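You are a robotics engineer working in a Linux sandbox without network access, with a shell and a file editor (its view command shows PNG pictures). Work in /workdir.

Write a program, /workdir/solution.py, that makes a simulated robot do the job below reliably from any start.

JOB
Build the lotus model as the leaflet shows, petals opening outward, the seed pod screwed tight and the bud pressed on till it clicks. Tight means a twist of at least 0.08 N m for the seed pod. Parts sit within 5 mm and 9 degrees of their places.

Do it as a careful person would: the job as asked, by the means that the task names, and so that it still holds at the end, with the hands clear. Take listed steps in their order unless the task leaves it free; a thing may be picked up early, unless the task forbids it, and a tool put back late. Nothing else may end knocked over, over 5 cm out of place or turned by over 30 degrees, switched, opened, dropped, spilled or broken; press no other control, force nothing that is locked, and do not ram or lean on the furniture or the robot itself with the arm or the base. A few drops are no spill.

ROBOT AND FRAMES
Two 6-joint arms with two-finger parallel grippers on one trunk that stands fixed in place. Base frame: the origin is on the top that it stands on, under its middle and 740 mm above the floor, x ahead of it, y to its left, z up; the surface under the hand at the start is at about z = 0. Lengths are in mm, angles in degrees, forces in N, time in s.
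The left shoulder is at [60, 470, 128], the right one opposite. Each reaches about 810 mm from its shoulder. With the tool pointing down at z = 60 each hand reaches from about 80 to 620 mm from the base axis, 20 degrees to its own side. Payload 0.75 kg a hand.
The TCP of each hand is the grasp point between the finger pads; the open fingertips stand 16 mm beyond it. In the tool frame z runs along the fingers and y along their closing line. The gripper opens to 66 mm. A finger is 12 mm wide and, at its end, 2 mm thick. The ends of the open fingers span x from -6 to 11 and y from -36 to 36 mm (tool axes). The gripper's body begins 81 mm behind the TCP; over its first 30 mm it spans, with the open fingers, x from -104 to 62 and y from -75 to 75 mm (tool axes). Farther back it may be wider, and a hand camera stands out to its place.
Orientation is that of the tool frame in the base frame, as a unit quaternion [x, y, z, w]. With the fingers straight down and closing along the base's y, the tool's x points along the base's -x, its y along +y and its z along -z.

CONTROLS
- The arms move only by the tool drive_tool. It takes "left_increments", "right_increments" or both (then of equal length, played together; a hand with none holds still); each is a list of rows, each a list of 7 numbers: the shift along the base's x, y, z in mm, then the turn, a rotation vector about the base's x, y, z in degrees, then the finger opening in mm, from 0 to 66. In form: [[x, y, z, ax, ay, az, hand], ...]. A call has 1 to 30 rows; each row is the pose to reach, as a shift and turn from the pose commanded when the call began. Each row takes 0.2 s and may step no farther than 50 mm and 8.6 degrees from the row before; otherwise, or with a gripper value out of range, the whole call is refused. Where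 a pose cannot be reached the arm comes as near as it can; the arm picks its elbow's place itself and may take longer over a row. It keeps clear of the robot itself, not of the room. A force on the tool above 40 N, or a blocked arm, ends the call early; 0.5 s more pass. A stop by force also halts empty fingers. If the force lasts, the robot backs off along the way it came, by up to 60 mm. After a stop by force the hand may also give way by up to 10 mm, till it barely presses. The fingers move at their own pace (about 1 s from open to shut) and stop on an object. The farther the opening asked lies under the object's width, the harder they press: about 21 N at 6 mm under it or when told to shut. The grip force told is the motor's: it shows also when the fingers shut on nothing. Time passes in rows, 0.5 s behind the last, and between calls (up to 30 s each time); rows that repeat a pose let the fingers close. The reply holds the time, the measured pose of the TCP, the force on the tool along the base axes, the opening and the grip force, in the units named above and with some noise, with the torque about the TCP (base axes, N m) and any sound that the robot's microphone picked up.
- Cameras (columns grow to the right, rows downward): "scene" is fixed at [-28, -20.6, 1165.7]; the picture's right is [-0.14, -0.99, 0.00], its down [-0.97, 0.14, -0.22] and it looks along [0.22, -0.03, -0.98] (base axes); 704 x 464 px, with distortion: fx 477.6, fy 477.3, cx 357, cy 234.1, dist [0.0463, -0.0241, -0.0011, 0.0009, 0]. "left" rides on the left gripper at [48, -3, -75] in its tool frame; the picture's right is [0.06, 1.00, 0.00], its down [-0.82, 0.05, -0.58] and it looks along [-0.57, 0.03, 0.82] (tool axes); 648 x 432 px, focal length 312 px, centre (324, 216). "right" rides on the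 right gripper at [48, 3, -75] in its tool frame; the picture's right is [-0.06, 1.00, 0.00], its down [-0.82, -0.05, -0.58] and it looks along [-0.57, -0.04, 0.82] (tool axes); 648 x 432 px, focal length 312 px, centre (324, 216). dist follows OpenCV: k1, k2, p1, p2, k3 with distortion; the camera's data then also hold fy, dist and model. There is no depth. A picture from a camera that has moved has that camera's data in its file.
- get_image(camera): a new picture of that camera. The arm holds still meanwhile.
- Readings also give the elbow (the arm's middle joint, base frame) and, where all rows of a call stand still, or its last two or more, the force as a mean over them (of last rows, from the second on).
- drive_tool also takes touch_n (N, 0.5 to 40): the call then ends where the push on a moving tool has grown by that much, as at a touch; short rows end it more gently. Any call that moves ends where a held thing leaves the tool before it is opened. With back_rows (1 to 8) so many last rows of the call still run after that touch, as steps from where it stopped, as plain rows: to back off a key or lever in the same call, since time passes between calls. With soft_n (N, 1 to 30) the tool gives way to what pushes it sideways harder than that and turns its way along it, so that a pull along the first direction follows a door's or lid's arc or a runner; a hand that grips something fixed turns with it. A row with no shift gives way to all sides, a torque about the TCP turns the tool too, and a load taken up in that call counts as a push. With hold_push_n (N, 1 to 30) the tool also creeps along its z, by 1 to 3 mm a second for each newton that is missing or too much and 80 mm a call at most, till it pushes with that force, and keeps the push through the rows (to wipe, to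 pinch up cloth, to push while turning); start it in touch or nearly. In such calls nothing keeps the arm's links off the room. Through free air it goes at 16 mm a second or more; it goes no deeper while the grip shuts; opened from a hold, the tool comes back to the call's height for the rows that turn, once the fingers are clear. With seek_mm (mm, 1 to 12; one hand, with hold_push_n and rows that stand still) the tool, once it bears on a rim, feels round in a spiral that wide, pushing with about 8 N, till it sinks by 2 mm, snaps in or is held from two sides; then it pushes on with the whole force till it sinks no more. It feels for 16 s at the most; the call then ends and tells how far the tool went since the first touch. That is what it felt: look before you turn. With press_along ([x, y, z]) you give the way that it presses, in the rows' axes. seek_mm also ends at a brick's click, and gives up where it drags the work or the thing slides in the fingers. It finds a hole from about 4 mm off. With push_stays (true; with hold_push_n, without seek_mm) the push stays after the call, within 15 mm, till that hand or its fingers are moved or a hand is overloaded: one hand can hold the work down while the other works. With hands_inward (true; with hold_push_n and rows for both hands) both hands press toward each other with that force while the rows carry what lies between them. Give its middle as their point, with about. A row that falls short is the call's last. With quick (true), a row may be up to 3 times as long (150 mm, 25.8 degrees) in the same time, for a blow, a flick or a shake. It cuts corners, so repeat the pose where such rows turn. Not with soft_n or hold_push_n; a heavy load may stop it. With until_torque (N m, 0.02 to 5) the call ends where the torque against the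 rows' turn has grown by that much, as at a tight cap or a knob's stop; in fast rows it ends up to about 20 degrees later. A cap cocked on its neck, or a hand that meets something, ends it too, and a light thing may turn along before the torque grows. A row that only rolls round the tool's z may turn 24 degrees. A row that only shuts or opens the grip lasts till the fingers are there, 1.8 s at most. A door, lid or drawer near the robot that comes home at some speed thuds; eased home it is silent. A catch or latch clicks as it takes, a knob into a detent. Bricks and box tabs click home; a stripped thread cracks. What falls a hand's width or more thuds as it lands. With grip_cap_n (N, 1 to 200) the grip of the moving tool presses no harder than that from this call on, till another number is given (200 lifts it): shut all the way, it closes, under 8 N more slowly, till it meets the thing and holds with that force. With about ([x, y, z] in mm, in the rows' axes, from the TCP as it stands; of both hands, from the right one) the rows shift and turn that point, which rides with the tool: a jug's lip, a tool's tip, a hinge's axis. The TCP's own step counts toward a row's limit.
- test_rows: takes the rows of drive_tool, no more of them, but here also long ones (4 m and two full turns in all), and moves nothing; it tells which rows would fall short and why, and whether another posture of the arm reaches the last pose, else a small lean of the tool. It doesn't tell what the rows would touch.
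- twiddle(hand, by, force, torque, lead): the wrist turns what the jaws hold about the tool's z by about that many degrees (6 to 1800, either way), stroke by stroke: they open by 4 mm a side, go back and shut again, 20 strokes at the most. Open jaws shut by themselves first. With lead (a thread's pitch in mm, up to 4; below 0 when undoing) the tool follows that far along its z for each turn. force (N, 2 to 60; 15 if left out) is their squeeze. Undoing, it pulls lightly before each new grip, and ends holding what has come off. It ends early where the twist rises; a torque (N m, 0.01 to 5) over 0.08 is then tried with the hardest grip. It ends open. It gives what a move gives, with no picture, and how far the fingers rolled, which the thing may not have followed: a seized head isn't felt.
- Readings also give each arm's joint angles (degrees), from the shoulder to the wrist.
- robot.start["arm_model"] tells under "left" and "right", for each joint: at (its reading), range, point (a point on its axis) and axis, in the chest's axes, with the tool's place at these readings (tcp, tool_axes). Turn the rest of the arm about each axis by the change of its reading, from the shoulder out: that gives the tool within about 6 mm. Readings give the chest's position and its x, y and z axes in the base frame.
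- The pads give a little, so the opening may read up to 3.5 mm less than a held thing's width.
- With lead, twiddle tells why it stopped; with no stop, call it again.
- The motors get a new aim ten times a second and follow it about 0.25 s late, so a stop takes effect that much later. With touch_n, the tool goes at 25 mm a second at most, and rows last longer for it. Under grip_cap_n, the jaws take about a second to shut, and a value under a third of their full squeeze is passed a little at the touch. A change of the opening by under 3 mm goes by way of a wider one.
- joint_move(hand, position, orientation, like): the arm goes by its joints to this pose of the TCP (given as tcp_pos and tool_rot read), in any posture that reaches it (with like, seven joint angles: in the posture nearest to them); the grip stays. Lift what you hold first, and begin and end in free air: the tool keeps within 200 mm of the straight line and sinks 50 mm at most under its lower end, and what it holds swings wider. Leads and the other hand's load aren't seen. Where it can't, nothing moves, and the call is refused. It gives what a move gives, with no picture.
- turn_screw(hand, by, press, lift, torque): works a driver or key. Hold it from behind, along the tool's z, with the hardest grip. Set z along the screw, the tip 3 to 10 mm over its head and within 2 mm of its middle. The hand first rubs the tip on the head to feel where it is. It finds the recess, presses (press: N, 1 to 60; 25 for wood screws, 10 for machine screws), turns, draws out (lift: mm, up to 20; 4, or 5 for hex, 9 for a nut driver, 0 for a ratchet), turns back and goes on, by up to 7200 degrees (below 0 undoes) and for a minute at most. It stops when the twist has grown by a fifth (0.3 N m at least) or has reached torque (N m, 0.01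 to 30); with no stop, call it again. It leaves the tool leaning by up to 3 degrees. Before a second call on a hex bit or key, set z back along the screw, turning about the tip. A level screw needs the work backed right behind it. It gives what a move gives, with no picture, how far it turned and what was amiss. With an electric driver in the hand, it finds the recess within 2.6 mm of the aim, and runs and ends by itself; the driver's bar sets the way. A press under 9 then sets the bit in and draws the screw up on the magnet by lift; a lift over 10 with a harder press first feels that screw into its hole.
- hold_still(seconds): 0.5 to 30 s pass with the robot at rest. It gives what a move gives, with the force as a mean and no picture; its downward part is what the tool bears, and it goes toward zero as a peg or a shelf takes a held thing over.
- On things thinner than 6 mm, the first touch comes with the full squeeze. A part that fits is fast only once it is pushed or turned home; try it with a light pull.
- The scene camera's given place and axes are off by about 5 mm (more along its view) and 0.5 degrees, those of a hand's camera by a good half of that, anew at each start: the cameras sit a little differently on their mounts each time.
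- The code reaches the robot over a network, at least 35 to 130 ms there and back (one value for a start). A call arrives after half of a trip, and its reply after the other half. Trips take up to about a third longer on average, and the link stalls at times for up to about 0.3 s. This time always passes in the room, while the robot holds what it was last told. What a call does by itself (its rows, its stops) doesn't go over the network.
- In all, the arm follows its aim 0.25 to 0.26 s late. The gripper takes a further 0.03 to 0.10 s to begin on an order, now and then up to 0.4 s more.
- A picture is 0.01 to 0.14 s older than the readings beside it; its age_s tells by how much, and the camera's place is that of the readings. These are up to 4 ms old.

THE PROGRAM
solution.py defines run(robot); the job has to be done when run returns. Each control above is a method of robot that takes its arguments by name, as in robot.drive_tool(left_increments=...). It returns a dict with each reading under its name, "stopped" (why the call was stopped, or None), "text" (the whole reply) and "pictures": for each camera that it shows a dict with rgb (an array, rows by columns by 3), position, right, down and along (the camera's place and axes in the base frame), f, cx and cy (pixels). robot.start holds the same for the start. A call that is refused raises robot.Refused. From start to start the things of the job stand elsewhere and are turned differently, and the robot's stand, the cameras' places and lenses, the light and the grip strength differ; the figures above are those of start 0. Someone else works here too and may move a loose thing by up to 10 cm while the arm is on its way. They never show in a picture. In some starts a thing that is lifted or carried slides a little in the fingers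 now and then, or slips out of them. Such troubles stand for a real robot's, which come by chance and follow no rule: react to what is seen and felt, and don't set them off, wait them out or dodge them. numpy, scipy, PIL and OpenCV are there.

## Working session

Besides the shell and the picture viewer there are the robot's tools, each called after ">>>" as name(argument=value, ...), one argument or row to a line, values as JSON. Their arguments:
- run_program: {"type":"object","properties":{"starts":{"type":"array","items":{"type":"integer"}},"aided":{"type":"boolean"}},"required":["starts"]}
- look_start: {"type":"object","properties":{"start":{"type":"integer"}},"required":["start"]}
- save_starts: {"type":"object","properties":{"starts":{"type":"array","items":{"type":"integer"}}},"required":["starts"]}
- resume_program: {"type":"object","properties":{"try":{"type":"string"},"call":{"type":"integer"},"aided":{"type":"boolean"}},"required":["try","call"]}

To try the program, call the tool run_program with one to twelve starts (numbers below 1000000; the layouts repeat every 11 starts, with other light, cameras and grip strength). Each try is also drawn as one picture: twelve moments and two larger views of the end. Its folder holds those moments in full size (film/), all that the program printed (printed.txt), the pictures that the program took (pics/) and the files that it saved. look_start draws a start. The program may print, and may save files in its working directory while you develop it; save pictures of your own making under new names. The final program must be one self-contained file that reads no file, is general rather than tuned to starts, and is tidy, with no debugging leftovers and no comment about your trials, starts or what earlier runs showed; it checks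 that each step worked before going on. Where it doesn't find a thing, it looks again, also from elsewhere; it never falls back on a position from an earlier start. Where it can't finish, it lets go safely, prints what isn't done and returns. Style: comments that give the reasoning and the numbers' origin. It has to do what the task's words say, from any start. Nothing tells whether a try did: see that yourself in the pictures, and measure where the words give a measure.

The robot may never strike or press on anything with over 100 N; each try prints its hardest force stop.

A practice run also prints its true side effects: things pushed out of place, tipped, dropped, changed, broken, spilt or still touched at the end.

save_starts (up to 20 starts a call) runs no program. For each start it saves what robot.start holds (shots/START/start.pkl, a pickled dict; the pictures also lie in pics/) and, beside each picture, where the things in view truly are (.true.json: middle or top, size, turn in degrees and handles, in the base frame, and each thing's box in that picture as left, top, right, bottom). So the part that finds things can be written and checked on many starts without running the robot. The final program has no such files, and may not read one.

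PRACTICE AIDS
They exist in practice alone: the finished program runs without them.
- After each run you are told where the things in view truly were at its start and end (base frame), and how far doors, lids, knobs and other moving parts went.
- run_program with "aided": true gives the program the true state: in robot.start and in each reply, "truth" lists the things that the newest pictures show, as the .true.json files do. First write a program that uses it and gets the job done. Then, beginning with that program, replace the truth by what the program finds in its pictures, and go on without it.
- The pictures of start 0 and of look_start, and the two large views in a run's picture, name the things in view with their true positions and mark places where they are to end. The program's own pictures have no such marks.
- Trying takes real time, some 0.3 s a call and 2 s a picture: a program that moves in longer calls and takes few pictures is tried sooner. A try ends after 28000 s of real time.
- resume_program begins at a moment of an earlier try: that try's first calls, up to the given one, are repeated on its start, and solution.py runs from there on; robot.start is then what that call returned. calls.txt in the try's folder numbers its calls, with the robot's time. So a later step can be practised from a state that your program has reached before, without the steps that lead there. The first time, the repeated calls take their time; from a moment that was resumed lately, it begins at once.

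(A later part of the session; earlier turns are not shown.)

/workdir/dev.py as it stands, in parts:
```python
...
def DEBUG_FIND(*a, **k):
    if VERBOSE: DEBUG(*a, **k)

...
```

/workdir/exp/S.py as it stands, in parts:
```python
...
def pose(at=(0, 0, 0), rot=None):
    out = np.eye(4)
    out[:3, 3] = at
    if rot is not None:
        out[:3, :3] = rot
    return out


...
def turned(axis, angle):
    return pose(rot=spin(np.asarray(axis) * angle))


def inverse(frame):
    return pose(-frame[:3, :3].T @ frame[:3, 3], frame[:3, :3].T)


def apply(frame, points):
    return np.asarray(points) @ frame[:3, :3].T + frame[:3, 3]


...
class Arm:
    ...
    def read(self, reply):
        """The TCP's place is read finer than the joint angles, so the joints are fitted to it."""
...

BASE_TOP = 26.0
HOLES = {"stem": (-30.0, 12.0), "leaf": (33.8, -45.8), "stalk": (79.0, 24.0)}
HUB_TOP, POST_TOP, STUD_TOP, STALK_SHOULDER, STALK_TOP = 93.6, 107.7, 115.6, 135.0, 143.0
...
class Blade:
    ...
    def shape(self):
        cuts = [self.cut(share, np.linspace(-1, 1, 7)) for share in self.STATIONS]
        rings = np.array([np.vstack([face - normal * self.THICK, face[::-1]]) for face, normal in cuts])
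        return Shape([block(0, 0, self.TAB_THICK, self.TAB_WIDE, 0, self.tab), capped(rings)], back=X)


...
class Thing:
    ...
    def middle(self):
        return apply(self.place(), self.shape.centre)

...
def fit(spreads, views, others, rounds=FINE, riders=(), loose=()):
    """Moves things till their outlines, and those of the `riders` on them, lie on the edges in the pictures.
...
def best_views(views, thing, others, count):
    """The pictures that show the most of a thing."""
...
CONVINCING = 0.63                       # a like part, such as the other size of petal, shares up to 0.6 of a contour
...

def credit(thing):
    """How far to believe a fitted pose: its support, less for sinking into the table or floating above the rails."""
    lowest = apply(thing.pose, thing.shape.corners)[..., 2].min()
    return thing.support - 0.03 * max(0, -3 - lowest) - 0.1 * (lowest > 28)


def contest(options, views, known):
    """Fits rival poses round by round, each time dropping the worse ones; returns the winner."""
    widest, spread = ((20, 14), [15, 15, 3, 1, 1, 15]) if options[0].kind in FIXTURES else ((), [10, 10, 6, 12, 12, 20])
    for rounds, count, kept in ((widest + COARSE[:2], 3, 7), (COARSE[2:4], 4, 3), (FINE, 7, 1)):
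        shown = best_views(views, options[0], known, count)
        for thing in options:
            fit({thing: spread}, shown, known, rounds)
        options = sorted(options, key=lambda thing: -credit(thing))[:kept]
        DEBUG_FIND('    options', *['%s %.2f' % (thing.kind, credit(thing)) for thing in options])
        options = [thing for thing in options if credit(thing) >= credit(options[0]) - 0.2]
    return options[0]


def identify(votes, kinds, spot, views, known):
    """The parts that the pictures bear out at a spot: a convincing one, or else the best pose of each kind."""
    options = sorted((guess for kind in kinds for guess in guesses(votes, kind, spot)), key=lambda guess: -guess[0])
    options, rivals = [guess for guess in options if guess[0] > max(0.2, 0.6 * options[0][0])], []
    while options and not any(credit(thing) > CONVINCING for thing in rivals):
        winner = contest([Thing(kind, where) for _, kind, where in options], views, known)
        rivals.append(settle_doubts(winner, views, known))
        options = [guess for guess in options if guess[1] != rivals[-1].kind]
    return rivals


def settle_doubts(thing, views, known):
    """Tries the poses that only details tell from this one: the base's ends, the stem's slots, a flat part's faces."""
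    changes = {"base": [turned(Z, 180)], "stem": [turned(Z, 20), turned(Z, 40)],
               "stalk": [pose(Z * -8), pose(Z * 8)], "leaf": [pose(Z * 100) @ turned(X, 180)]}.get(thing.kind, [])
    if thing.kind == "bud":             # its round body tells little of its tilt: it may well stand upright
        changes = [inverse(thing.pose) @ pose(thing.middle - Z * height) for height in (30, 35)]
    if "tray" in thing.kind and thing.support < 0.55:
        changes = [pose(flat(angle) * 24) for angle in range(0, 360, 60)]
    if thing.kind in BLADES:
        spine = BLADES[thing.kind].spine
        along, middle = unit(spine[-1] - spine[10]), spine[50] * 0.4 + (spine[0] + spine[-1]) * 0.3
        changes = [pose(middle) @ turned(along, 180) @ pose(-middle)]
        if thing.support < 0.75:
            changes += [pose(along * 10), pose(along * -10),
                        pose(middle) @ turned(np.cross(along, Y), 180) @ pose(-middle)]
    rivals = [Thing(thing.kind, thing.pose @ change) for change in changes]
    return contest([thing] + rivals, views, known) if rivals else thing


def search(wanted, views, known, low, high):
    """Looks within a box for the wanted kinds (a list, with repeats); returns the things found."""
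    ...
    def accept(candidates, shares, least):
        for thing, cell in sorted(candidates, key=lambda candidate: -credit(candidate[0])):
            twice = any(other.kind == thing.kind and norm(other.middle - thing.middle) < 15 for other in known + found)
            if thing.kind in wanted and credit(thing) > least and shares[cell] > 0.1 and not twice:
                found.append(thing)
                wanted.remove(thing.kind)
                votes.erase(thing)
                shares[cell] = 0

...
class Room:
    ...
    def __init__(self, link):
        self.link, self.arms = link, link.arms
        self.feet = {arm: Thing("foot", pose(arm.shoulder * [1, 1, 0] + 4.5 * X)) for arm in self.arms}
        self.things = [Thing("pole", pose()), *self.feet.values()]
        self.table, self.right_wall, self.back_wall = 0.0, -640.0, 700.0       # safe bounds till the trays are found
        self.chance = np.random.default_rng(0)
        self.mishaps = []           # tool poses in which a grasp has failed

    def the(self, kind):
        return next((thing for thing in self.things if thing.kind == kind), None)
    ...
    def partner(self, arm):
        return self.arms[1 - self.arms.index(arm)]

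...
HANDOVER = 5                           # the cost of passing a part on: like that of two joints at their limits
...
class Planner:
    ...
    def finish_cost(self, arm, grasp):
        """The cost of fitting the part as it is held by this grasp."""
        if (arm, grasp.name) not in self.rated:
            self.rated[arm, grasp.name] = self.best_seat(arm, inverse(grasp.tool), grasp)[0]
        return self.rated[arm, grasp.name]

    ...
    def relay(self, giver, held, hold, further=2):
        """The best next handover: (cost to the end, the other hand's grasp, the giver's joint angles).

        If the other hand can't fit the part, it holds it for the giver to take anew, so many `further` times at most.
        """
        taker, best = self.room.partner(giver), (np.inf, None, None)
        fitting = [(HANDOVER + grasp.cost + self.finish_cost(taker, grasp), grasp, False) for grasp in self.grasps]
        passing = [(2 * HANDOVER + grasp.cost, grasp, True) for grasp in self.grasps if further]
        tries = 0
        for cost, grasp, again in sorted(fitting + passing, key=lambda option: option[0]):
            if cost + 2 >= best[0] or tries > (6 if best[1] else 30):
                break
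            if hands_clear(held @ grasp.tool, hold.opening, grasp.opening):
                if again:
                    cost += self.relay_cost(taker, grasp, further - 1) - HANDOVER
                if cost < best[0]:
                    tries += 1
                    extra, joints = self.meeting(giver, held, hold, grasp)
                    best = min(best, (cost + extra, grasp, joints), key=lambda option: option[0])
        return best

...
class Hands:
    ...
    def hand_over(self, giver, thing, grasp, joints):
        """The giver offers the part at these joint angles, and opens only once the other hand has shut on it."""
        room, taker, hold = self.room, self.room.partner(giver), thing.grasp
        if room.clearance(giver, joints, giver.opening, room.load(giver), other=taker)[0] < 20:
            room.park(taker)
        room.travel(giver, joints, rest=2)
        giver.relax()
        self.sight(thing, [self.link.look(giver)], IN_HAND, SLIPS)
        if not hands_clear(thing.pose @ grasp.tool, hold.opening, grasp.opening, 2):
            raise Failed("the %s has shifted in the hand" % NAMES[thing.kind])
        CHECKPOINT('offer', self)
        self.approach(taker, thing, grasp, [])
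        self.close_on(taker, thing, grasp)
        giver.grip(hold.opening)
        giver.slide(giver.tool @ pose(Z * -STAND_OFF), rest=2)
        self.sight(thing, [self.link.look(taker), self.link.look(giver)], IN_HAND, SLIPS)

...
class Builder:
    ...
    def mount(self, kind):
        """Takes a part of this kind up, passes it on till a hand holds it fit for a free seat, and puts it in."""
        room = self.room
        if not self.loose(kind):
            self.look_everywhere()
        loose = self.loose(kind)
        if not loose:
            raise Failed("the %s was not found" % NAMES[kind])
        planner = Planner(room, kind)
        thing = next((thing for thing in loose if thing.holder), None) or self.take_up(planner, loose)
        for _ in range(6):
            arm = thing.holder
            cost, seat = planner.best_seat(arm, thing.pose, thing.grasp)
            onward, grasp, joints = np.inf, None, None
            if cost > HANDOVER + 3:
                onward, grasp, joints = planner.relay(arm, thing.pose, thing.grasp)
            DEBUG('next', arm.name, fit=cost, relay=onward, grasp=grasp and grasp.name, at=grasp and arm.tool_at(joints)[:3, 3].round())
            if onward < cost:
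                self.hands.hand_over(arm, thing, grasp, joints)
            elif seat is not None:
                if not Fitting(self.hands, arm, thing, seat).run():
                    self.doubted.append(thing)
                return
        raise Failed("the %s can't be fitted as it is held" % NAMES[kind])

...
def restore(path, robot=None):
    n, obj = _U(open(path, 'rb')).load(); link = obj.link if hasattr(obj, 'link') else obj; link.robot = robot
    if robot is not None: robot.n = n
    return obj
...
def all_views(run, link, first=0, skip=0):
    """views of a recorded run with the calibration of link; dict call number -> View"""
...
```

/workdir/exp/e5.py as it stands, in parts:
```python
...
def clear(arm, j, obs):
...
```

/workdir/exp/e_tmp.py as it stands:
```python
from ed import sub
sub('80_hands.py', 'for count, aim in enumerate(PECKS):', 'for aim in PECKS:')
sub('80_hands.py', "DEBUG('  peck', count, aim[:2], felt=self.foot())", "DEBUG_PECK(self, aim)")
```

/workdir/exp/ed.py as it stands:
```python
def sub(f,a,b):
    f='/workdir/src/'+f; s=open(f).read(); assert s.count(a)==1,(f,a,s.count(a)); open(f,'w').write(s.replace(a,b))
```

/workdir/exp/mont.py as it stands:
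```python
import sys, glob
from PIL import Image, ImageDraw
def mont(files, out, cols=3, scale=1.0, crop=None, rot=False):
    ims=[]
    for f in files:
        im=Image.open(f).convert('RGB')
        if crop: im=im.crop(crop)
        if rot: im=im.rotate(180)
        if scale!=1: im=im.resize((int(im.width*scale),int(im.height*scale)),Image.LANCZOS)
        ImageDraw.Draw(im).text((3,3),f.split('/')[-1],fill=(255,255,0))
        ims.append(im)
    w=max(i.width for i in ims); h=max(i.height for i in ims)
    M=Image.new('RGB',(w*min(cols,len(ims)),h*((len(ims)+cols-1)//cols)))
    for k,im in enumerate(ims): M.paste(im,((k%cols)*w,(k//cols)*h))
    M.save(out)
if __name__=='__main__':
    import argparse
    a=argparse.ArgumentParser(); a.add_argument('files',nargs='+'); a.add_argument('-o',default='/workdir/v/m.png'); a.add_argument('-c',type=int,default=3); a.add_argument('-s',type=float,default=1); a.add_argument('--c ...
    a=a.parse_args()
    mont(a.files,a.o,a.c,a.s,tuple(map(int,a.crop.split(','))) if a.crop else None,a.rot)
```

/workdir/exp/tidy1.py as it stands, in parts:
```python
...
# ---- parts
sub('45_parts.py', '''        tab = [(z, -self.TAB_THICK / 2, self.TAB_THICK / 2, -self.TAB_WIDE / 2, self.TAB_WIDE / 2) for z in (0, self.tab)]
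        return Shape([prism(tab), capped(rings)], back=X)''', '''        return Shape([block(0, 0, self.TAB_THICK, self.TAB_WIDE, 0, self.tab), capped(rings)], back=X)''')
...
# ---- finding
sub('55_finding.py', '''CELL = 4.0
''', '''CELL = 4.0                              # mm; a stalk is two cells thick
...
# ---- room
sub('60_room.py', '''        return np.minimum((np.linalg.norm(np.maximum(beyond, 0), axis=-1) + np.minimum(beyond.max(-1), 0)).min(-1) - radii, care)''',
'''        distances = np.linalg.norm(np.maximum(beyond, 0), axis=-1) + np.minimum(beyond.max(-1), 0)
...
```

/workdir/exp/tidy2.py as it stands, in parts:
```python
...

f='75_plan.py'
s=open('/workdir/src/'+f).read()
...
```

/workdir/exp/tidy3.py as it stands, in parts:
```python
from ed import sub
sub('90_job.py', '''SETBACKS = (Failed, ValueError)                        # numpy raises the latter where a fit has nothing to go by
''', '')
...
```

```bash
cd /workdir/exp; cat > e29.py <<'EOF'
from ed import sub
sub('60_room.py', '''        self.mishaps = []           # tool poses in which a grasp has failed
''', '''        self.mishaps = []           # tool poses in which a grasp has failed
        self.taken = collections.Counter()      # how often each hand has taken the present part over by each grasp
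''')
sub('75_plan.py', '''        fitting = [(HANDOVER + grasp.cost + self.finish_cost(taker, grasp), grasp, False) for grasp in self.grasps]
        passing = [(2 * HANDOVER + grasp.cost, grasp, True) for grasp in self.grasps if further]
''', '''        # A grasp that has been tried on this part to no end grows dearer, lest the hands pass it to and fro for ever.
        holds = [(HANDOVER + grasp.cost + 3 * self.room.taken[taker, grasp.name], grasp) for grasp in self.grasps]
        fitting = [(cost + self.finish_cost(taker, grasp), grasp, False) for cost, grasp in holds]
        passing = [(cost + HANDOVER, grasp, True) for cost, grasp in holds if further]
''')
sub('80_hands.py', '''        room, taker, hold = self.room, self.room.partner(giver), thing.grasp
''', '''        room, taker, hold = self.room, self.room.partner(giver), thing.grasp
        room.taken[taker, grasp.name] += 1
''')
sub('90_job.py', '''                    self.doubted.append(thing)
                return
''', '''                    self.doubted.append(thing)
                return room.taken.clear()
''')
sub('55_finding.py', '''    changes = {"base": [turned(Z, 180)], "stem": [turned(Z, 20), turned(Z, 40)],
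               "stalk": [pose(Z * -8), pose(Z * 8)], "leaf": [pose(Z * 100) @ turned(X, 180)]}.get(thing.kind, [])
''', '''    changes = {"base": [turned(Z, 180)], "stem": [turned(Z, 20), turned(Z, 40)],
               "stalk": [pose(Z * -8), pose(Z * 8)], "leaf": [pose(Z * 100) @ turned(X, 180)],
               "ring": [pose(Z * height) @ turned(X, 180) for height in (14, 24, 34)]}.get(thing.kind, [])
''')
EOF
cd ..; cp exp/S.py exp/S_old.py; cd exp; python3 e29.py; cd ..; python3 build.py; sed -n 55,100p runs/028_start136/log.txt | cut -c1-200; cat exp/t132.py
```

```text
 140   240   watch 0.76 0.56 foot=[ 0.05 -0.57 17.12] held=[ 0.   0.   0.1  0.2 -0.1 -0. ] base=[-0.2 -0.2 -0.2 -0. ] shift=[ 1.7  0.  -0.4]
 143   243   sight stem [np.float64(0.8)] moved=[-0.2  0.2 -0.1  0.   0.1 -0.1]
 143   243   watch 0.80 0.54 foot=[-0.41 -0.48  0.35] held=[-0.  -0.   0.1 -0.3 -0.1 -0.1] base=[ 0.1  0.3  0.4 -0. ] shift=[ 1.1 -0.1 -0.6]
 149   250   watch 0.83 0.59 foot=[-0.43 -0.11  0.62] held=[-0.9  0.1  0.6  0.3 -1.   0.1] base=[ 2.8 -4.8 -0.5  0.4] shift=[ 2.  -0.1 -0.5]
 149   250   sits stem 0.83 449 [-0.43 -0.11  0.62] [0.75 0.76 0.08]
 149   250 plan right [ 324. -204.   19.] round 0 30 0 cost=9.03 brushed=0
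 152   258   sight ring [np.float64(0.02), np.float64(0.02)] moved=[ 1.2 -0.3  1.1  0.2  0.6  0.1]
 152   258 TROUBLE the stamen ring is not where it was where=pick:2047 < take_up:2551 < mount:2563 < build:2614
 166   278   tray right tray 0.65 919 [0.3 0.1 0.3 0.  0.  0. ]
 166   278   tray left tray 0.73 75 [ 0.2  1.9  0.1  0.   0.  -0.1]
 166   278 found; missing []
 166   278 plan right [ 357. -148.    9.] round 1 180 0 cost=15.66 brushed=0
 168   284   sight ring [np.float64(0.75)] moved=[-0.4 -0.6  1.2 -0.1 -0.4  0.9]
 170   287   at grasp 0.53 [-0.14  0.11  0.53 -0.16 -0.02 -0.23]
 172   289   gripped round 1 180 0 opening=30.1 width=24.4
 173   290 TROUBLE the fingers did not close on the stamen ring where=pick:2047 < take_up:2551 < mount:2563 < build:2614
 188   315   tray right tray 0.67 795 [-0.3 -0.2  0.  -0.   0.   0. ]
 188   315   tray left tray 0.78 80 [-0.1  1.9  0.   0.   0.  -0. ]
 188   315 found; missing []
 188   315 plan right [ 356. -148.   10.] round 1 180 0 cost=17.12 brushed=0
 190   318   sight ring [np.float64(0.91)] moved=[-0.1  0.8  2.1 -2.1 -0.4  0.6]
 192   322   at grasp 0.47 [ 0.16  0.55  0.47 -0.12  0.11  0.13]
 194   324   gripped round 1 180 0 opening=30.9 width=24.4
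 195   325 TROUBLE the fingers did not close on the stamen ring where=pick:2047 < take_up:2551 < mount:2563 < build:2614
 210   348   tray right tray 0.68 785 [ 0.   0.1 -0.1 -0.   0.   0. ]
 210   348   tray left tray 0.79 80 [ 0.1  1.7  0.   0.   0.  -0. ]
 210   348 found; missing []
 210   348 plan right [ 357. -147.   10.] round 1 180 0 cost=18.59 brushed=0
 212   352   sight ring [np.float64(0.27), np.float64(0.56)] moved=[ 0.3 -0.9  2.1 -0.7  0.2  0.1]
 214   355   at grasp 0.61 [ 0.13 -0.92  0.38  0.03  0.03  0.04]
 216   357   gripped round 1 180 0 opening=31.1 width=24.4
 217   358 TROUBLE the fingers did not close on the stamen ring where=pick:2047 < take_up:2551 < mount:2563 < build:2614
 232   381   tray right tray 0.68 790 [-0.  0. -0. -0. -0. -0.]
 232   381   tray left tray 0.77 84 [-0.1  2.3  0.1  0.   0.   0.1]
 232   381 found; missing []
 232   381 plan right [ 356. -149.    9.] round 1 180 0 cost=20.19 brushed=0
 234   384   sight ring [np.float64(0.89)] moved=[-0.6  0.2  2.3 -2.1 -0.7  0.3]
 236   388   at grasp 0.87 [ 0.83  0.95  0.35  0.16 -0.12  0.09]
 238   390   gripped round 1 180 0 opening=22.7 width=24.4
 240   392   sight ring [np.float64(0.21), np.float64(0.19), np.float64(0.16), np.float64(0.21), np.float64(0.19), np.float64(0.12), np.float64(0.16), np.float64(0.18), np.float64(0.14), np.float64(0.
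 240   392 next right fit=inf relay=6.3 grasp=round 0 0 0 at=[ 310. -100.  240.]
 244   400   sight ring [np.float64(0.22), np.float64(0.22), np.float64(0.16), np.float64(0.19), np.float64(0.17), np.float64(0.15), np.float64(0.14), np.float64(0.19), np.float64(0.18), np.float64(0.
 246   404   sight ring [np.float64(0.19), np.float64(0.18), np.float64(0.13), np.float64(0.16), np.float64(0.15), np.float64(0.26), np.float64(0.13), np.float64(0.17), np.float64(0.18), np.float64(0.
 246   404 TROUBLE the stamen ring is not where it was where=approach:2011 < hand_over:2071 < mount:2572 < build:2614
 268   448   tray right tray 0.72 245 [ 0.4  0.2 -0.  -0.   0.  -0.1]
 268   448   tray left tray 0.74 40 [ 0.5  0.4 -0.   0.  -0.  -0.1]
import S, sys, glob
from S import *
run, ck, last = sys.argv[1], sys.argv[2], int(sys.argv[3])
rp = Replay(run); n = int(ck[:4])
for _ in range(n): next(rp.g)
F = restore('/workdir/runs/%s/ck/%s' % (run, ck), rp)
class Stop(Exception): pass
call = Link.call
def counted(self, c, **k):
    if rp.n >= last: raise Stop
    return call(self, c, **k)
Link.call = counted
try:
    F.locate(); F.link.heard = ''; F.enter(); print('entered', rp.n)
except Stop: print('stopped')
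```

```bash
cd /workdir/exp; export OMP_NUM_THREADS=1 OPENBLAS_NUM_THREADS=1; cat > t136.py <<'EOF'
import S, sys
from S import *
run='028_start136'
B = restore('/workdir/runs/%s/ck/0149_before_ring.ck' % run)
V = all_views(run, B.link)
things=[t for t in B.room.things if t.kind!='ring']
for lo,hi in ((153,166),(174,188),(196,210),(218,232)):
    views=[v for n,v in V.items() if lo<=n<=hi]
    spot=np.array([340,-170,0.])
    f=search(['ring'],views,things,spot-[170,170,0],spot+[170,170,80])
    print(lo,hi,len(views),[(t.middle.round(1),t.pose[:3,2].round(2),round(t.support,2)) for t in f])
EOF
python3 t136.py; ls ../runs/028_start136/dv | grep -i "ring" | head -20
```

```text
153 166 5 [(array([ 356.8, -147.7,    9.4]), array([ 0.01,  0.02, -1.  ]), 0.84)]
174 188 5 [(array([ 356.2, -147.8,    9.6]), array([ 0.  ,  0.03, -1.  ]), 0.83)]
196 210 5 [(array([ 357.4, -147.3,    9.5]), array([ 0.01,  0.02, -1.  ]), 0.84)]
218 232 5 [(array([ 356.4, -148.6,    9.4]), array([-0.01,  0.03, -1.  ]), 0.81)]
0152_sight_ring_r.jpg
0168_sight_ring_r.jpg
0190_sight_ring_r.jpg
0212_sight_ring_r.jpg
0234_sight_ring_r.jpg
0240_sight_ring_r.jpg
0244_sight_ring_r.jpg
0246_sight_ring_l.jpg
0271_sight_ring_r.jpg
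0277_sight_ring_r.jpg
0280_sight_ring_r.jpg
0283_sight_ring_l.jpg
0291_sight_ring_l.jpg
0291_sight_ring_r.jpg
0297_sight_ring_l.jpg
0297_sight_ring_r.jpg
0297_watch_ring_l.jpg
0297_watch_ring_r.jpg
0300_sight_ring_l.jpg
0300_sight_ring_r.jpg
```

```bash
cd /workdir/exp; python3 mont.py ../runs/028_start136/dv/0190_sight_ring_r.jpg ../runs/028_start136/dv/0168_sight_ring_r.jpg ../runs/028_start136/dv/0271_sight_ring_r.jpg ../runs/028_start136/dv/0277_sight_ring_r.jpg -o ../v/m.png -c 2 -s 0.7; cat ../src/50_seeing.py
```

```text
# ---------------------------------------------------------------- colours and edges

def table_colour(views):
    """The table's colour to this camera.  It is the commonest greyish one, and serves as its white."""
    pixels = np.concatenate([view.rgb[5:130:5, ::5].reshape(-1, 3) for view in views]).astype(float)
    red, green, blue = np.log(pixels + 5).T
    greyish = (abs(red - green + 0.06) < 0.17) & (abs(blue - green) < 0.2) & (abs(pixels.max(1) - 142) < 98)
    return np.median(pixels[greyish], axis=0)


def view_white(view):
    """The table's colour in this picture: the exposure changes from one picture to the next."""
    if view.white is None:
        red, green, blue = np.log(view.rgb[::6, ::6].reshape(-1, 3) / view.arm.white + 0.05).T
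        table = (abs(red - green) < 0.05) & (abs(blue - green) < 0.05) & (green > -0.7)
        level = np.percentile(green[table], 60) if table.sum() > 200 else 0.05
        view.white = (view.arm.white * (math.exp(level) - 0.05)).astype(np.float32)
    return view.white


def colours(view, rgb, names):
    """How much these pixels look like each named colour, from 0 to 1.

    The measures are logarithms of ratios to the table's colour, which shade changes little.  Each ramp
    runs between what the table or the wood shows and what the parts show.
    """
    red, green, blue = np.moveaxis(np.log(rgb / view_white(view) + np.float32(0.05)), -1, 0)
    warm, cold = red - green, blue - green
    rules = {
        "petal": lambda: ramp(warm + cold + 0.3 * np.minimum(red, blue), 0.08, 0.17) * ramp(cold, -0.2, -0.1),
        "cream": lambda: ramp(blue, -0.1, 0.15) * ramp(warm, -0.03, 0.04),
        "pale": lambda: ramp(warm, 0, 0.06) * ramp(cold, -0.36, -0.26) * ramp(green, -1.7, -1.3),
        "green": lambda: ramp(warm + cold, -0.25, -0.5) * ramp(warm, 0.02, -0.1) * ramp(cold, -0.05, -0.2),
        "yellow": lambda: ramp(warm + cold, -0.2, -0.4) * ramp(warm, -0.1, -0.02) * ramp(cold, -0.35, -0.6),
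        "blue": lambda: ramp(cold - warm, 0.08, 0.25),
        "wood": lambda: ramp(warm - cold, 0.15, 0.3) * ramp(abs(warm + cold + 0.1), 0.45, 0.25),
        "dark": lambda: ramp(green, -0.6, -0.8) * ramp(abs(warm - cold), 0.25, 0.15) * ramp(warm + cold, -0.4, -0.2)}
    return [rules[name]() for name in names]


PAINT = {"base": ["blue"], "leaf": ["green"], "stem": ["green"], "stalk": ["green"], "ring": ["yellow"],
         "pod": ["yellow"], "bud": ["petal", "green", "yellow"], "large": ["petal"], "small": ["petal"],
         "left tray": ["wood"], "right tray": ["wood"], "leaflet": ["cream", "petal"]}
CREAM = 26                             # up to this height a petal is cream, not pink


class Thing:
    """A part or a fixture.  Its pose is given in the frame of its holder: an arm, another part or none."""

    def __init__(self, kind, where, holder=None):
        self.kind, self.shape, self.pose, self.holder = kind, SHAPES[kind], where, holder
        self.support, self.seen = 0.0, 0       # how well the latest pictures bore it out, and how much they showed
        self.grasp = None                      # how a hand holds it
        self.seat = None                       # where it belongs on its carrier, once it is mounted
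        self.flaw = None                       # what is amiss with it there

    @property
    def middle(self):
        return apply(self.place(), self.shape.centre)

    def place(self, view=None):
        """Its pose in the base frame, now or when the picture was taken."""
        return self.pose if self.holder is None else self.holder.place(view) @ self.pose

    def carriers(self):
        """Itself and whatever it moves with."""
        if isinstance(self.holder, Thing):
            return [self] + self.holder.carriers()
        return [self, self.holder] if self.holder else [self]

    def pass_to(self, holder):
        where = self.place()
        self.pose, self.holder, self.seat = where if holder is None else inverse(holder.place()) @ where, holder, None

    def pivot(self):
        """The point about which it is apt to turn, in its holder's frame: the fingertips, its seat or its middle."""
        if isinstance(self.holder, Arm):
            return FINGERTIPS
        return apply(self.pose, self.shape.centre) if self.seat is None else self.seat[:3, 3] + Z * 8


def blockers(view, things):
    """Shapes, with their poses, that may hide something in this picture."""
    hands = [(fingers(round(opening)), view.tools[arm]) for arm, (_, opening) in view.hands.items()]
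    return hands + [(thing.shape, thing.place(view)) for thing in things]


def unhidden(eye, points, shapes):
    """Which of the points none of the shapes hides from the eye."""
    shown = np.ones(len(points), bool)
    rays = unit(points - eye)
    for shape, where in shapes:
        middle = apply(where, shape.centre) - eye
        near = shown & (middle @ middle - np.maximum(rays @ middle, 0) ** 2 < shape.radius ** 2)
        if near.any():
            back = inverse(where)
            shown[near] = ~shape.hides(apply(back, eye), apply(back, points[near]))
    return shown


class Edges:
    """The likeliest edges in a picture near a thing's outline, three for each point of it."""

    def __init__(self, view, thing, where, shapes, reach):
        kind, shape = thing.kind, thing.shape
        scale = view.f / norm(apply(where, shape.centre) - view.eye)
        points, across, sort = shape.outline(apply(inverse(where), view.eye), max(3.0 / scale, shape.radius / 28))
        points, across = apply(where, points), across @ where[:3, :3].T
        kept = view.frames(points)
        nearer = points + 2 * unit(view.eye - points)
        margin = across * 2 / scale                # an edge right beside a blocker can't be told from the blocker's
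        beside = np.vstack([(nearer + margin)[kept], (nearer - margin)[kept]])
        kept[kept] = unhidden(view.eye, beside, shapes).reshape(2, -1).all(0)
        self.points, self.across, self.sort = points[kept], across[kept], sort[kept]
        self.count = int(kept.sum())
        if not self.count:
            return
        pixels = view.project(self.points)
        along = unit(view.project(self.points + 0.1 * np.cross(self.across, unit(self.points - view.eye))) - pixels)
        normal = along[:, ::-1] * [1, -1]
        self.scale = ((view.project(self.points + 0.1 * self.across) - pixels) * normal).sum(1) / 0.1
        normal *= np.sign(self.scale)[:, None]
        self.scale = np.abs(self.scale)
        self.reach = max(2.0, reach * float(np.median(self.scale)))
        step = max(0.5, self.reach / 12)
        steps = np.arange(-round(self.reach / step) - 6, round(self.reach / step) + 7) * step
        line = pixels[:, None] + steps[:, None] * normal[:, None]
        rgb = sum(view.sample(line + k * along[:, None]).astype(np.float32) for k in (-1, 0, 1)) / 3
        own = np.minimum(np.sum(colours(view, rgb, PAINT[kind]), axis=0), 1)
        if kind in BLADES:
            pale = apply(inverse(where), self.points)[:, 2] < CREAM
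            own[pale] = np.maximum(own[pale], colours(view, rgb[pale], ["cream"])[0])
            if thing.holder:        # its shaded side is greyish: too common a colour to search by, but fit to follow
                own = np.maximum(own, 0.7 * colours(view, rgb, ["pale"])[0])
        rgb /= view_white(view)
        shades = np.dstack([rgb.mean(2), rgb[..., 0] - rgb[..., 1], rgb[..., 2] - rgb[..., 1]])
        slope = (2 * (shades[:, 6:-4] - shades[:, 4:-6]) + 1.5 * (shades[:, 7:-3] - shades[:, 3:-7])) / (10 * step)
        steep = np.linalg.norm(slope, axis=2)
        before, here, after = steep[:, :-2], steep[:, 1:-1], steep[:, 2:]
        inside, outside = (own[:, :-12] + own[:, 2:-10]) / 2, (own[:, 10:-2] + own[:, 12:]) / 2
        # Off a contour the part's colour ends; into a hole it gets darker.
        contour = (0.1 + 0.9 * inside) * (1 - (0.8 if reach > 2 else 0.5) * outside)
        hole = np.where(slope[:, 1:-1, 0] < 0, 1.0, 0.25)
        fitting = np.choose(self.sort[:, None], [contour, 0.1 + 0.4 * inside, hole])
        weight = ((here > before) & (here >= after)) * fitting * here ** 2 / (here ** 2 + (0.02 / step) ** 2)
        offset = steps[6:-6] + step * 0.5 * (before - after) / np.minimum(before - 2 * here + after, -1e-6)
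        best = np.argsort(-weight, axis=1)[:, :3]
        self.weights, self.offsets = np.take_along_axis(weight, best, 1), np.take_along_axis(offset, best, 1)

    def nearest(self, moved, spread):
        """For an outline that has moved so far (px): where each point's edge lies, and how sure that is."""
        chance = self.weights * np.exp(-0.5 * ((self.offsets - moved[:, None]) / spread) ** 2)
        total = chance.sum(1)
        return (chance * self.offsets).sum(1) / (total + 1e-9), total / (total + 0.1)

    def borne_out(self, moved):
        """For each point of the contour and the holes, how well an edge meets it, from 0 to 1."""
        spread = np.maximum(0.45 + 0.1 * self.scale[:, None], 0.22 * self.reach)
        met = np.minimum(self.weights / 0.35, 1) * np.exp(-0.5 * ((self.offsets - moved[:, None]) / spread) ** 2)
        return met.max(1)[self.sort != 1]


COARSE, FINE = (9, 6, 4, 2.5, 1.5, 1), (2.5, 1.5, 1, 0.6)      # mm searched to each side, round by round


def fit(spreads, views, others, rounds=FINE, riders=(), loose=()):
    """Moves things till their outlines, and those of the `riders` on them, lie on the edges in the pictures.

    `spreads` gives, per thing, how far its pose may be off, or off its seat: x, y, z in mm, and turns in degrees
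    about its pivot.  Each camera may be a little off too, those in `loose` by more.  Sets each thing's `support`,
    the share of its contour that the pictures bear out, and `seen`, the count of contour points in view.
    """
    things = list(spreads)
    drawn, size = things + [rider for rider in riders if rider not in things], 6 * len(things)
    firsts = [thing.pose if thing.seat is None else thing.seat for thing in things]
    pivots = [thing.pivot() for thing in things]
    prior = 1 / np.concatenate([spreads[thing] for thing in things]
                               + [[2.0 if view in loose else 0.25] * 3 for view in views]) ** 2
    so_far = np.concatenate([twist_between(pose(pivot), thing.pose @ inverse(first) @ pose(pivot))
                             for thing, first, pivot in zip(things, firsts, pivots)] + [view.shift for view in views])
    for reach in rounds:
        found, shifts = [], so_far[size:].reshape(-1, 3)
        for k, view in enumerate(views):
            for thing in drawn:
                stands = view.arm not in thing.carriers()           # else it keeps its place before this camera
                shapes = blockers(view, [other for other in dict.fromkeys([*others, *drawn]) if other is not thing])
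                edges = Edges(view, thing, shifted(thing.place(view), stands * shifts[k]), shapes, reach)
                if not edges.count:
                    continue
                effect = np.zeros((edges.count, len(prior)))
                effect[:, size + 3 * k:size + 3 * k + 3] = stands * edges.across
                for i, mover in enumerate(things):
                    if mover in thing.carriers():
                        frame = mover.holder.place(view) if mover.holder else np.eye(4)
                        axes, lever = frame[:3, :3], edges.points - apply(frame, pivots[i] + so_far[6 * i:6 * i + 3])
                        effect[:, 6 * i:6 * i + 3] = edges.across @ axes
                        effect[:, 6 * i + 3:6 * i + 6] = np.cross(lever, edges.across) @ axes * RAD
                found.append((thing, edges, effect * edges.scale[:, None]))
        step = np.zeros(len(prior))
        for narrowing in (0.6, 0.45, 0.35, 0.28):
            normal, target = np.diag(prior), -prior * so_far
            for _, edges, effect in found:
                spread = edges.reach * narrowing
                offset, sure = edges.nearest(effect @ step, spread)
                weighted = effect.T * sure / (0.5 + spread ** 2) / max(1, reach)       # far edges err together
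                normal, target = normal + weighted @ effect, target + weighted @ offset
            step = np.linalg.solve(normal, target)
        so_far = so_far + step
        for i, thing in enumerate(things):
            thing.pose = turned_about(firsts[i], pivots[i], so_far[6 * i:6 * i + 6])
    for view, shift in zip(views, so_far[size:].reshape(-1, 3)):
        view.shift = shift * (view in loose)
    for thing in drawn:
        borne = [edges.borne_out(effect @ step) for owner, edges, effect in found if owner is thing]
        borne = np.concatenate(borne + [[]])
        thing.seen, thing.support = len(borne), float(borne.sum() / max(len(borne), 40))
    DEBUG_FIT(things, views, normal, shifts)


def joint_support(things):
    """The share of all their contours that the latest fit bore out."""
    return sum(thing.support * max(thing.seen, 40) for thing in things) / max(sum(thing.seen for thing in things), 40)


def best_views(views, thing, others, count):
    """The pictures that show the most of a thing."""
    def worth(view):
        points = apply(thing.place(view), thing.shape.probes)
        points = points[view.frames(points)]
        if len(points) < 3:
            return 0
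        points += (view.eye - points) * 0.01
        shown = unhidden(view.eye, points, blockers(view, [other for other in others if other is not thing]))
        return shown.sum() ** 2 / norm(points.mean(0) - view.eye) ** 1.5

    worths = np.array([worth(view) for view in views])
    return [views[k] for k in np.argsort(-worths)[:count] if worths[k] > 0.12 * worths.max()]
```

View /workdir/v/m.png

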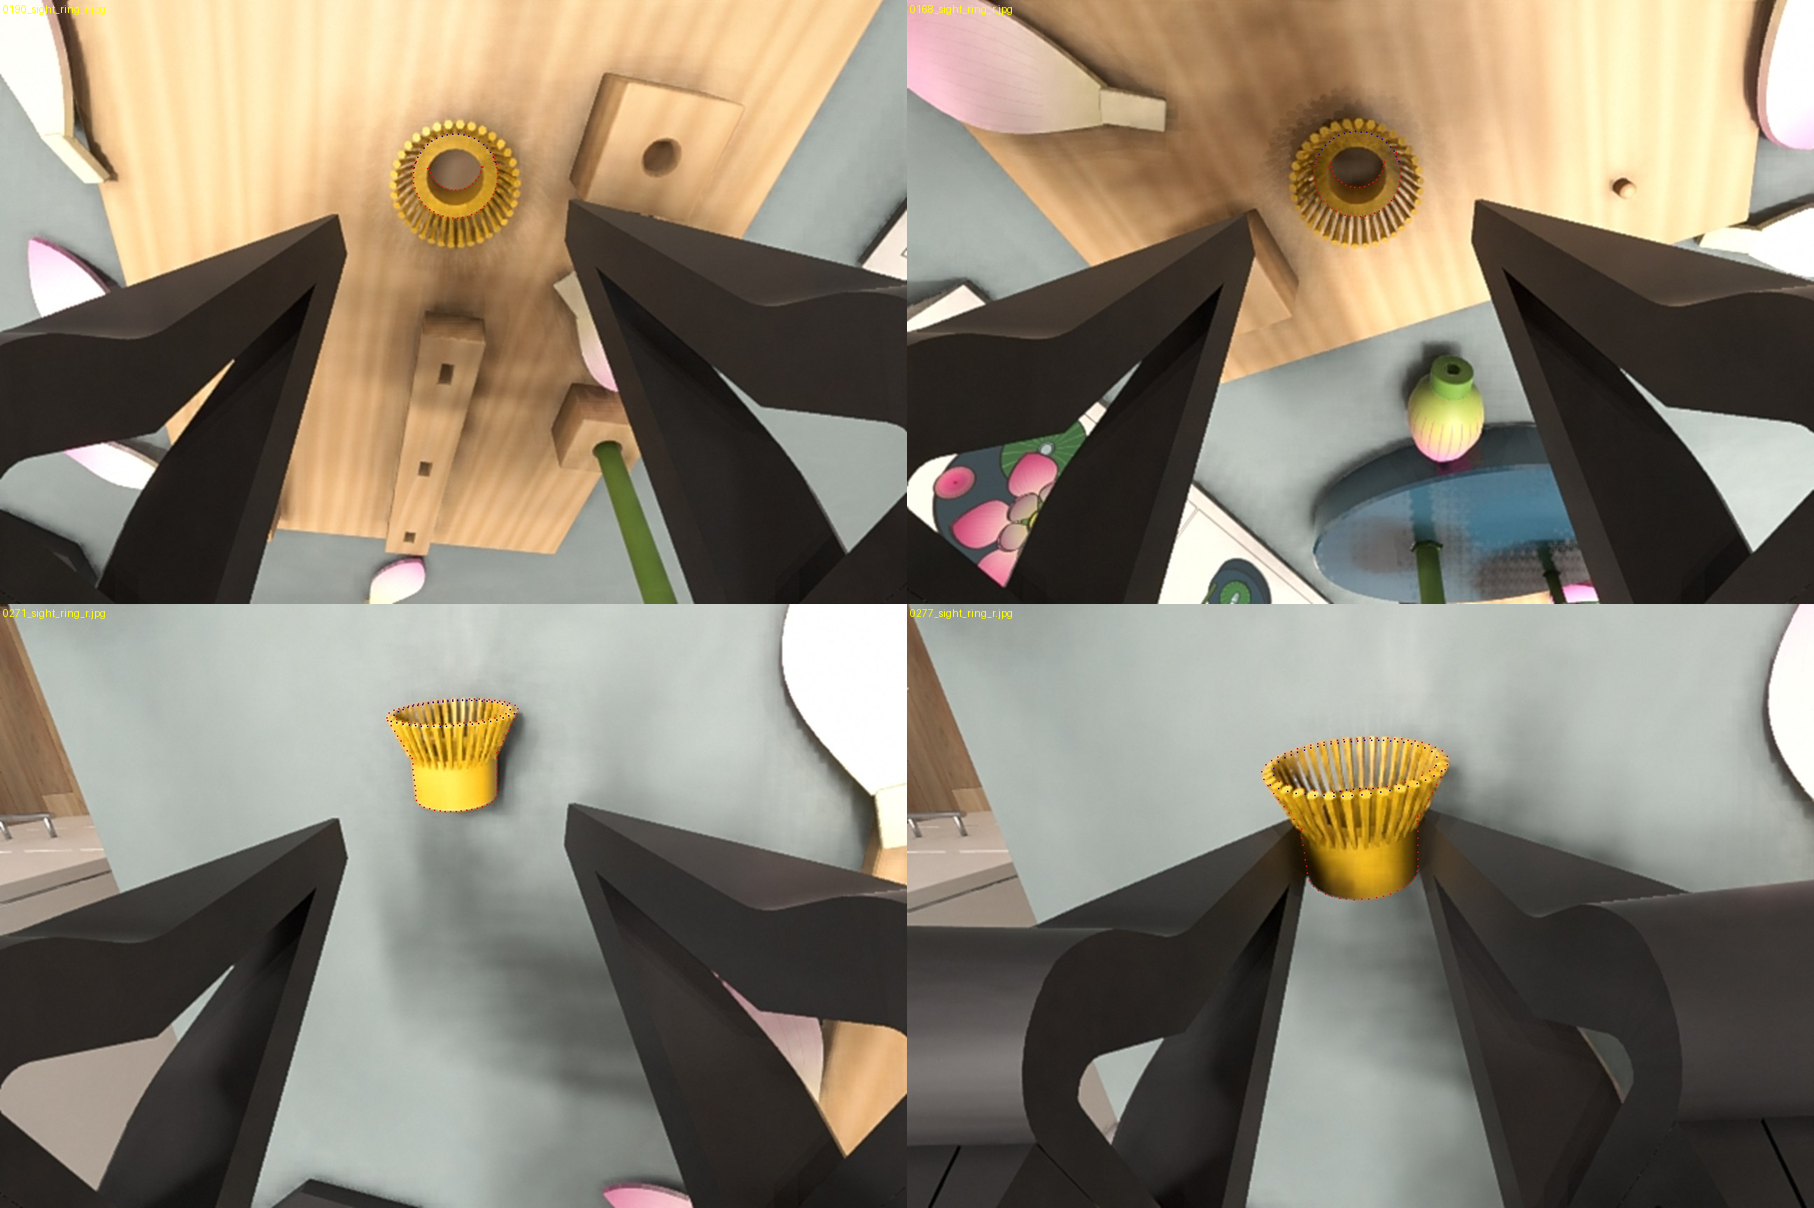

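```bash
cd /workdir/exp; export OMP_NUM_THREADS=1 OPENBLAS_NUM_THREADS=1; cat > e30.py <<'EOF'
from ed import sub
sub('55_finding.py', '''def credit(thing):
    """How far to believe a fitted pose: its support, less for sinking into the table or floating above the rails."""
    lowest = apply(thing.pose, thing.shape.corners)[..., 2].min()
    return thing.support - 0.03 * max(0, -3 - lowest) - 0.1 * (lowest > 28)
''', '''def credit(thing, known):
    """How far to believe a fitted pose: its support, less for floating above the rails or sinking into the ground.

    What sinks into a tray counts as hidden by it, so that a wrong pose may be borne out well there.
    """
    corners = apply(thing.pose, thing.shape.corners).reshape(-1, 3)
    lowest = corners[:, 2].min()
    doubt = 0.03 * max(0, -3 - lowest) + 0.1 * (lowest > 28)
    for tray in (other for other in known if "tray" in other.kind):
        local = apply(inverse(tray.pose), corners)
        over = np.all(abs(local[:, :2]) < tray.shape.half[:2] - 5, axis=1)
        doubt += 0.05 * np.max(TRAY_TOP - 3 - local[over, 2], initial=0)
    return thing.support - doubt
''')
sub('55_finding.py', '''            fit({thing: spread}, shown, known, rounds)
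        options = sorted(options, key=lambda thing: -credit(thing))[:kept]
        DEBUG_FIND('    options', *['%s %.2f' % (thing.kind, credit(thing)) for thing in options])
        options = [thing for thing in options if credit(thing) >= credit(options[0]) - 0.2]
''', '''            fit({thing: spread}, shown, known, rounds)
            thing.credit = credit(thing, known)
        options = sorted(options, key=lambda thing: -thing.credit)[:kept]
        DEBUG_FIND('    options', *['%s %.2f' % (thing.kind, thing.credit) for thing in options])
        options = [thing for thing in options if thing.credit >= options[0].credit - 0.2]
''')
sub('55_finding.py', 'not any(credit(thing) > CONVINCING for', 'not any(thing.credit > CONVINCING for')
sub('55_finding.py', 'key=lambda candidate: -credit(candidate[0])):', 'key=lambda candidate: -candidate[0].credit):')
sub('55_finding.py', 'if thing.kind in wanted and credit(thing) > least', 'if thing.kind in wanted and thing.credit > least')
sub('50_seeing.py', '''        self.grasp = None                      # how a hand holds it
''', '''        self.credit = 0.0                      # how far to believe the pose in which it was found
        self.grasp = None                      # how a hand holds it
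''')
sub('45_parts.py', 'BASE_TOP = 26.0\n', 'BASE_TOP, TRAY_TOP = 26.0, 8.0\n')
EOF
python3 e30.py; cd ..; python3 build.py; grep -n "credit" exp/S.py | cut -c1-150; cd exp; python3 t136.py; ls *.py | tr '\n' ' '; grep -n "DEBUG_FIND" ../dev.py
```

```text
929:        self.credit = 0.0                      # how far to believe the pose in which it was found
1221:def credit(thing, known):
1243:            thing.credit = credit(thing, known)
1244:        options = sorted(options, key=lambda thing: -thing.credit)[:kept]
1245:        DEBUG_FIND('    options', *['%s %.2f' % (thing.kind, thing.credit) for thing in options])
1246:        options = [thing for thing in options if thing.credit >= options[0].credit - 0.2]
1254:    while options and not any(thing.credit > CONVINCING for thing in rivals):
1286:        for thing, cell in sorted(candidates, key=lambda candidate: -candidate[0].credit):
1288:            if thing.kind in wanted and thing.credit > least and shares[cell] > 0.1 and not twice:
153 166 5 [(array([ 356.9, -147.8,   18.8]), array([-0., -0.,  1.]), 0.6)]
174 188 5 []
196 210 5 []
218 232 5 []
S.py S_old.py an1.py an10.py an11.py an12.py an13.py an14.py an15.py an16.py an17.py an2.py an3.py an4.py an5.py an6.py an7.py an8.py an9.py budstat.py c1.py c2.py c3.py calls.py col.py d1.py d10.py d11.py d2.py d3.py d4.py d5.py d6.py d7.py d8.py d9.py design.py drop.py drop2.py dry.py e1.py e10.py e11.py e2.py e21.py e25.py e26.py e29.py e3.py e30.py e4.py e5.py e6.py e7.py e8.py e9.py e_tmp.py ed.py full.py g0.py g1.py g2.py g3.py g4.py gs.py h0.py h1.py hard.py hard2.py inflower.py inflower2.py insp.py k1.py k10.py k2.py k3.py k4.py k5.py k6.py k7.py k8.py k9.py kin.py ledge.py lib0.py lint.py m1.py m10.py m11.py m12.py m13.py m14.py m2.py m3.py m4.py m5.py m6.py m7.py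 m8.py m9.py meas.py mont.py p.py p0.py pics22.py px.py rim.py sfm.py sol013.py sol014.py sol016.py sol017.py sol018.py sol019.py sol020.py sol022.py sol023.py sol024.py sol027.py sol028.py st.py t.py t1.py t132.py t136.py tidy1.py tidy2.py tidy3.py tw.py v1.py v2.py 136:def DEBUG_FIND(*a, **k):
```

```bash
cd /workdir/exp; export OMP_NUM_THREADS=1 OPENBLAS_NUM_THREADS=1; sed -n 134,142p ../dev.py; cat > t136.py <<'EOF'
import S, sys
from S import *
run='028_start136'
B = restore('/workdir/runs/%s/ck/0149_before_ring.ck' % run)
V = all_views(run, B.link)
things=[t for t in B.room.things if t.kind!='ring']
c0=S.credit
def cr(t,k):
    c=c0(t,k); print('      ',t.middle.round(1),t.pose[:3,2].round(2),round(t.support,2),t.seen,round(c,2)); return c
if len(sys.argv)>1: S.credit=cr; S.DEBUG_FIND=print
for lo,hi in ((153,166),(174,188),(196,210),(218,232))[1 if len(sys.argv)>1 else 0:2 if len(sys.argv)>1 else 4]:
    views=[v for n,v in V.items() if lo<=n<=hi]
    spot=np.array([340,-170,0.])
    f=search(['ring'],views,things,spot-[170,170,0],spot+[170,170,80])
    print(lo,hi,len(views),[(t.middle.round(1),t.pose[:3,2].round(2),round(t.support,2)) for t in f])
EOF
python3 t136.py v
```

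```text
VERBOSE = False
def DEBUG_FIND(*a, **k):
    if VERBOSE: DEBUG(*a, **k)

def wrap(angle, period=360.0): return (angle + period / 2) % period - period / 2
def heading(vector): return math.degrees(math.atan2(vector[1], vector[0]))
def DEBUG_PECK(f, aim):
    f.n = getattr(f, 'n', -1) + 1; DEBUG('  peck', f.n, aim[:2], felt=f.foot())
  spot yellow [ 358. -152.   24.] 0.65721387
       [ 358.7 -149.2   11.5] [-0.12  0.04  0.99] 0.52 170 0.29
       [ 355.8 -150.3   15. ] [0.25 0.33 0.91] 0.5 193 0.32
       [ 356.5 -147.    15.3] [ 0.06 -0.6   0.79] 0.43 201 0.21
       [ 358.9 -149.8   19.5] [-0.21  0.94  0.27] 0.43 186 0.43
       [ 356.7 -147.3   13. ] [ 0.32 -0.81  0.49] 0.47 152 0.14
       [ 360.  -150.8   18.9] [-0.05  0.06 -1.  ] 0.52 186 0.52
    options ring 0.52 ring 0.43 ring 0.32 ring 0.29 ring 0.21 ring 0.14
       [ 360.7 -151.4   18.6] [-0.03  0.03 -1.  ] 0.29 242 0.29
       [ 358.8 -149.8   21. ] [-0.24  0.94  0.25] 0.29 213 0.29
    options ring 0.29 ring 0.29
       [ 359.  -149.8   21.9] [-0.23  0.94  0.25] 0.31 272 0.31
       [ 360.8 -151.6   18.8] [ 0.01  0.05 -1.  ] 0.28 302 0.28
    options ring 0.31
       [ 358.8 -150.3   21.6] [-0.18  0.96  0.21] 0.49 164 0.49
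       [ 360.3 -153.6   20.5] [ 0.18 -0.95 -0.25] 0.31 138 0.19
       [ 357.  -147.9   17.9] [ 0.22 -0.93 -0.3 ] 0.58 136 0.31
       [ 356.7 -146.9   18.8] [ 0.24 -0.93 -0.3 ] 0.55 138 0.32
    options ring 0.49 ring 0.32 ring 0.31 ring 0.19
       [ 358.5 -150.    21.6] [-0.2   0.95  0.24] 0.3 211 0.3
       [ 356.1 -148.    18.9] [ 0.25 -0.92 -0.3 ] 0.34 193 0.12
       [ 356.3 -148.4   18.1] [ 0.24 -0.93 -0.27] 0.36 186 0.11
    options ring 0.30 ring 0.12 ring 0.11
       [ 358.7 -149.9   21.6] [-0.21  0.95  0.25] 0.32 269 0.32
       [ 356.2 -148.9   17.8] [ 0.26 -0.93 -0.26] 0.37 225 0.1
       [ 356.1 -148.9   17.6] [ 0.25 -0.93 -0.27] 0.38 222 0.1
    options ring 0.32
174 188 5 []
```

```bash
cd /workdir/exp; export OMP_NUM_THREADS=1 OPENBLAS_NUM_THREADS=1; python3 - <<'EOF'
import re, ed
calls=[]
real=ed.sub
ed.sub=lambda f,a,b: calls.append((f,a,b))
exec(open('e30.py').read())
for f,a,b in calls[::-1]: real(f,b,a)
real('55_finding.py', '''"leaf": [pose(Z * 100) @ turned(X, 180)],
               "ring": [pose(Z * height) @ turned(X, 180) for height in (14, 24, 34)]}.get(thing.kind, [])
''', '''"leaf": [pose(Z * 100) @ turned(X, 180)]}.get(thing.kind, [])
    if thing.kind == "ring" and thing.pose[2, 2] < -0.9 and thing.middle[2] < 15 and lies_on_tray(thing, known):
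        # Upturned and sunk so far that the tray hides its stamens, it has the outline of an upright ring's collar.
        thing.pose = thing.pose @ pose(Z * 14.3) @ turned(X, 180)
        fit({thing: [2, 2, 2, 3, 3, 1]}, best_views(views, thing, known, 7), known)
''')
real('55_finding.py', '''def settle_doubts(thing, views, known):
''', '''def lies_on_tray(thing, known):
    return any(np.all(abs(apply(inverse(tray.pose), thing.middle)[:2]) < tray.shape.half[:2])
               for tray in known if "tray" in tray.kind)


def settle_doubts(thing, views, known):
''')
EOF
cd ..; python3 build.py; diff exp/S_old.py exp/S.py; cd exp; python3 t136.py
```

```text
1249a1250,1254
> def lies_on_tray(thing, known):
>     return any(np.all(abs(apply(inverse(tray.pose), thing.middle)[:2]) < tray.shape.half[:2])
>                for tray in known if "tray" in tray.kind)
> 
> 
1253a1259,1262
>     if thing.kind == "ring" and thing.pose[2, 2] < -0.9 and thing.middle[2] < 15 and lies_on_tray(thing, known):
>         # Upturned and sunk so far that the tray hides its stamens, it has the outline of an upright ring's collar.
>         thing.pose = thing.pose @ pose(Z * 14.3) @ turned(X, 180)
>         fit({thing: [2, 2, 2, 3, 3, 1]}, best_views(views, thing, known, 7), known)
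1401a1411
>         self.taken = collections.Counter()      # how often each hand has taken the present part over by each grasp
1830,1831c1840,1843
<         fitting = [(HANDOVER + grasp.cost + self.finish_cost(taker, grasp), grasp, False) for grasp in self.grasps]
<         passing = [(2 * HANDOVER + grasp.cost, grasp, True) for grasp in self.grasps if further]
---
>         # A grasp that has been tried on this part to no end grows dearer, lest the hands pass it to and fro for ever.
>         holds = [(HANDOVER + grasp.cost + 3 * self.room.taken[taker, grasp.name], grasp) for grasp in self.grasps]
>         fitting = [(cost + self.finish_cost(taker, grasp), grasp, False) for cost, grasp in holds]
>         passing = [(cost + HANDOVER, grasp, True) for cost, grasp in holds if further]
2062a2075
>         room.taken[taker, grasp.name] += 1
2576c2589
<                 return
---
>                 return room.taken.clear()
153 166 5 [(array([ 356.9, -147.8,   18.7]), array([-0., -0.,  1.]), 0.62)]
174 188 5 [(array([ 356.3, -147.9,   18.7]), array([-0.  ,  0.01,  1.  ]), 0.63)]
196 210 5 []
218 232 5 [(array([ 356.6, -148.6,   18.6]), array([0.01, 0.01, 1.  ]), 0.61)]
```

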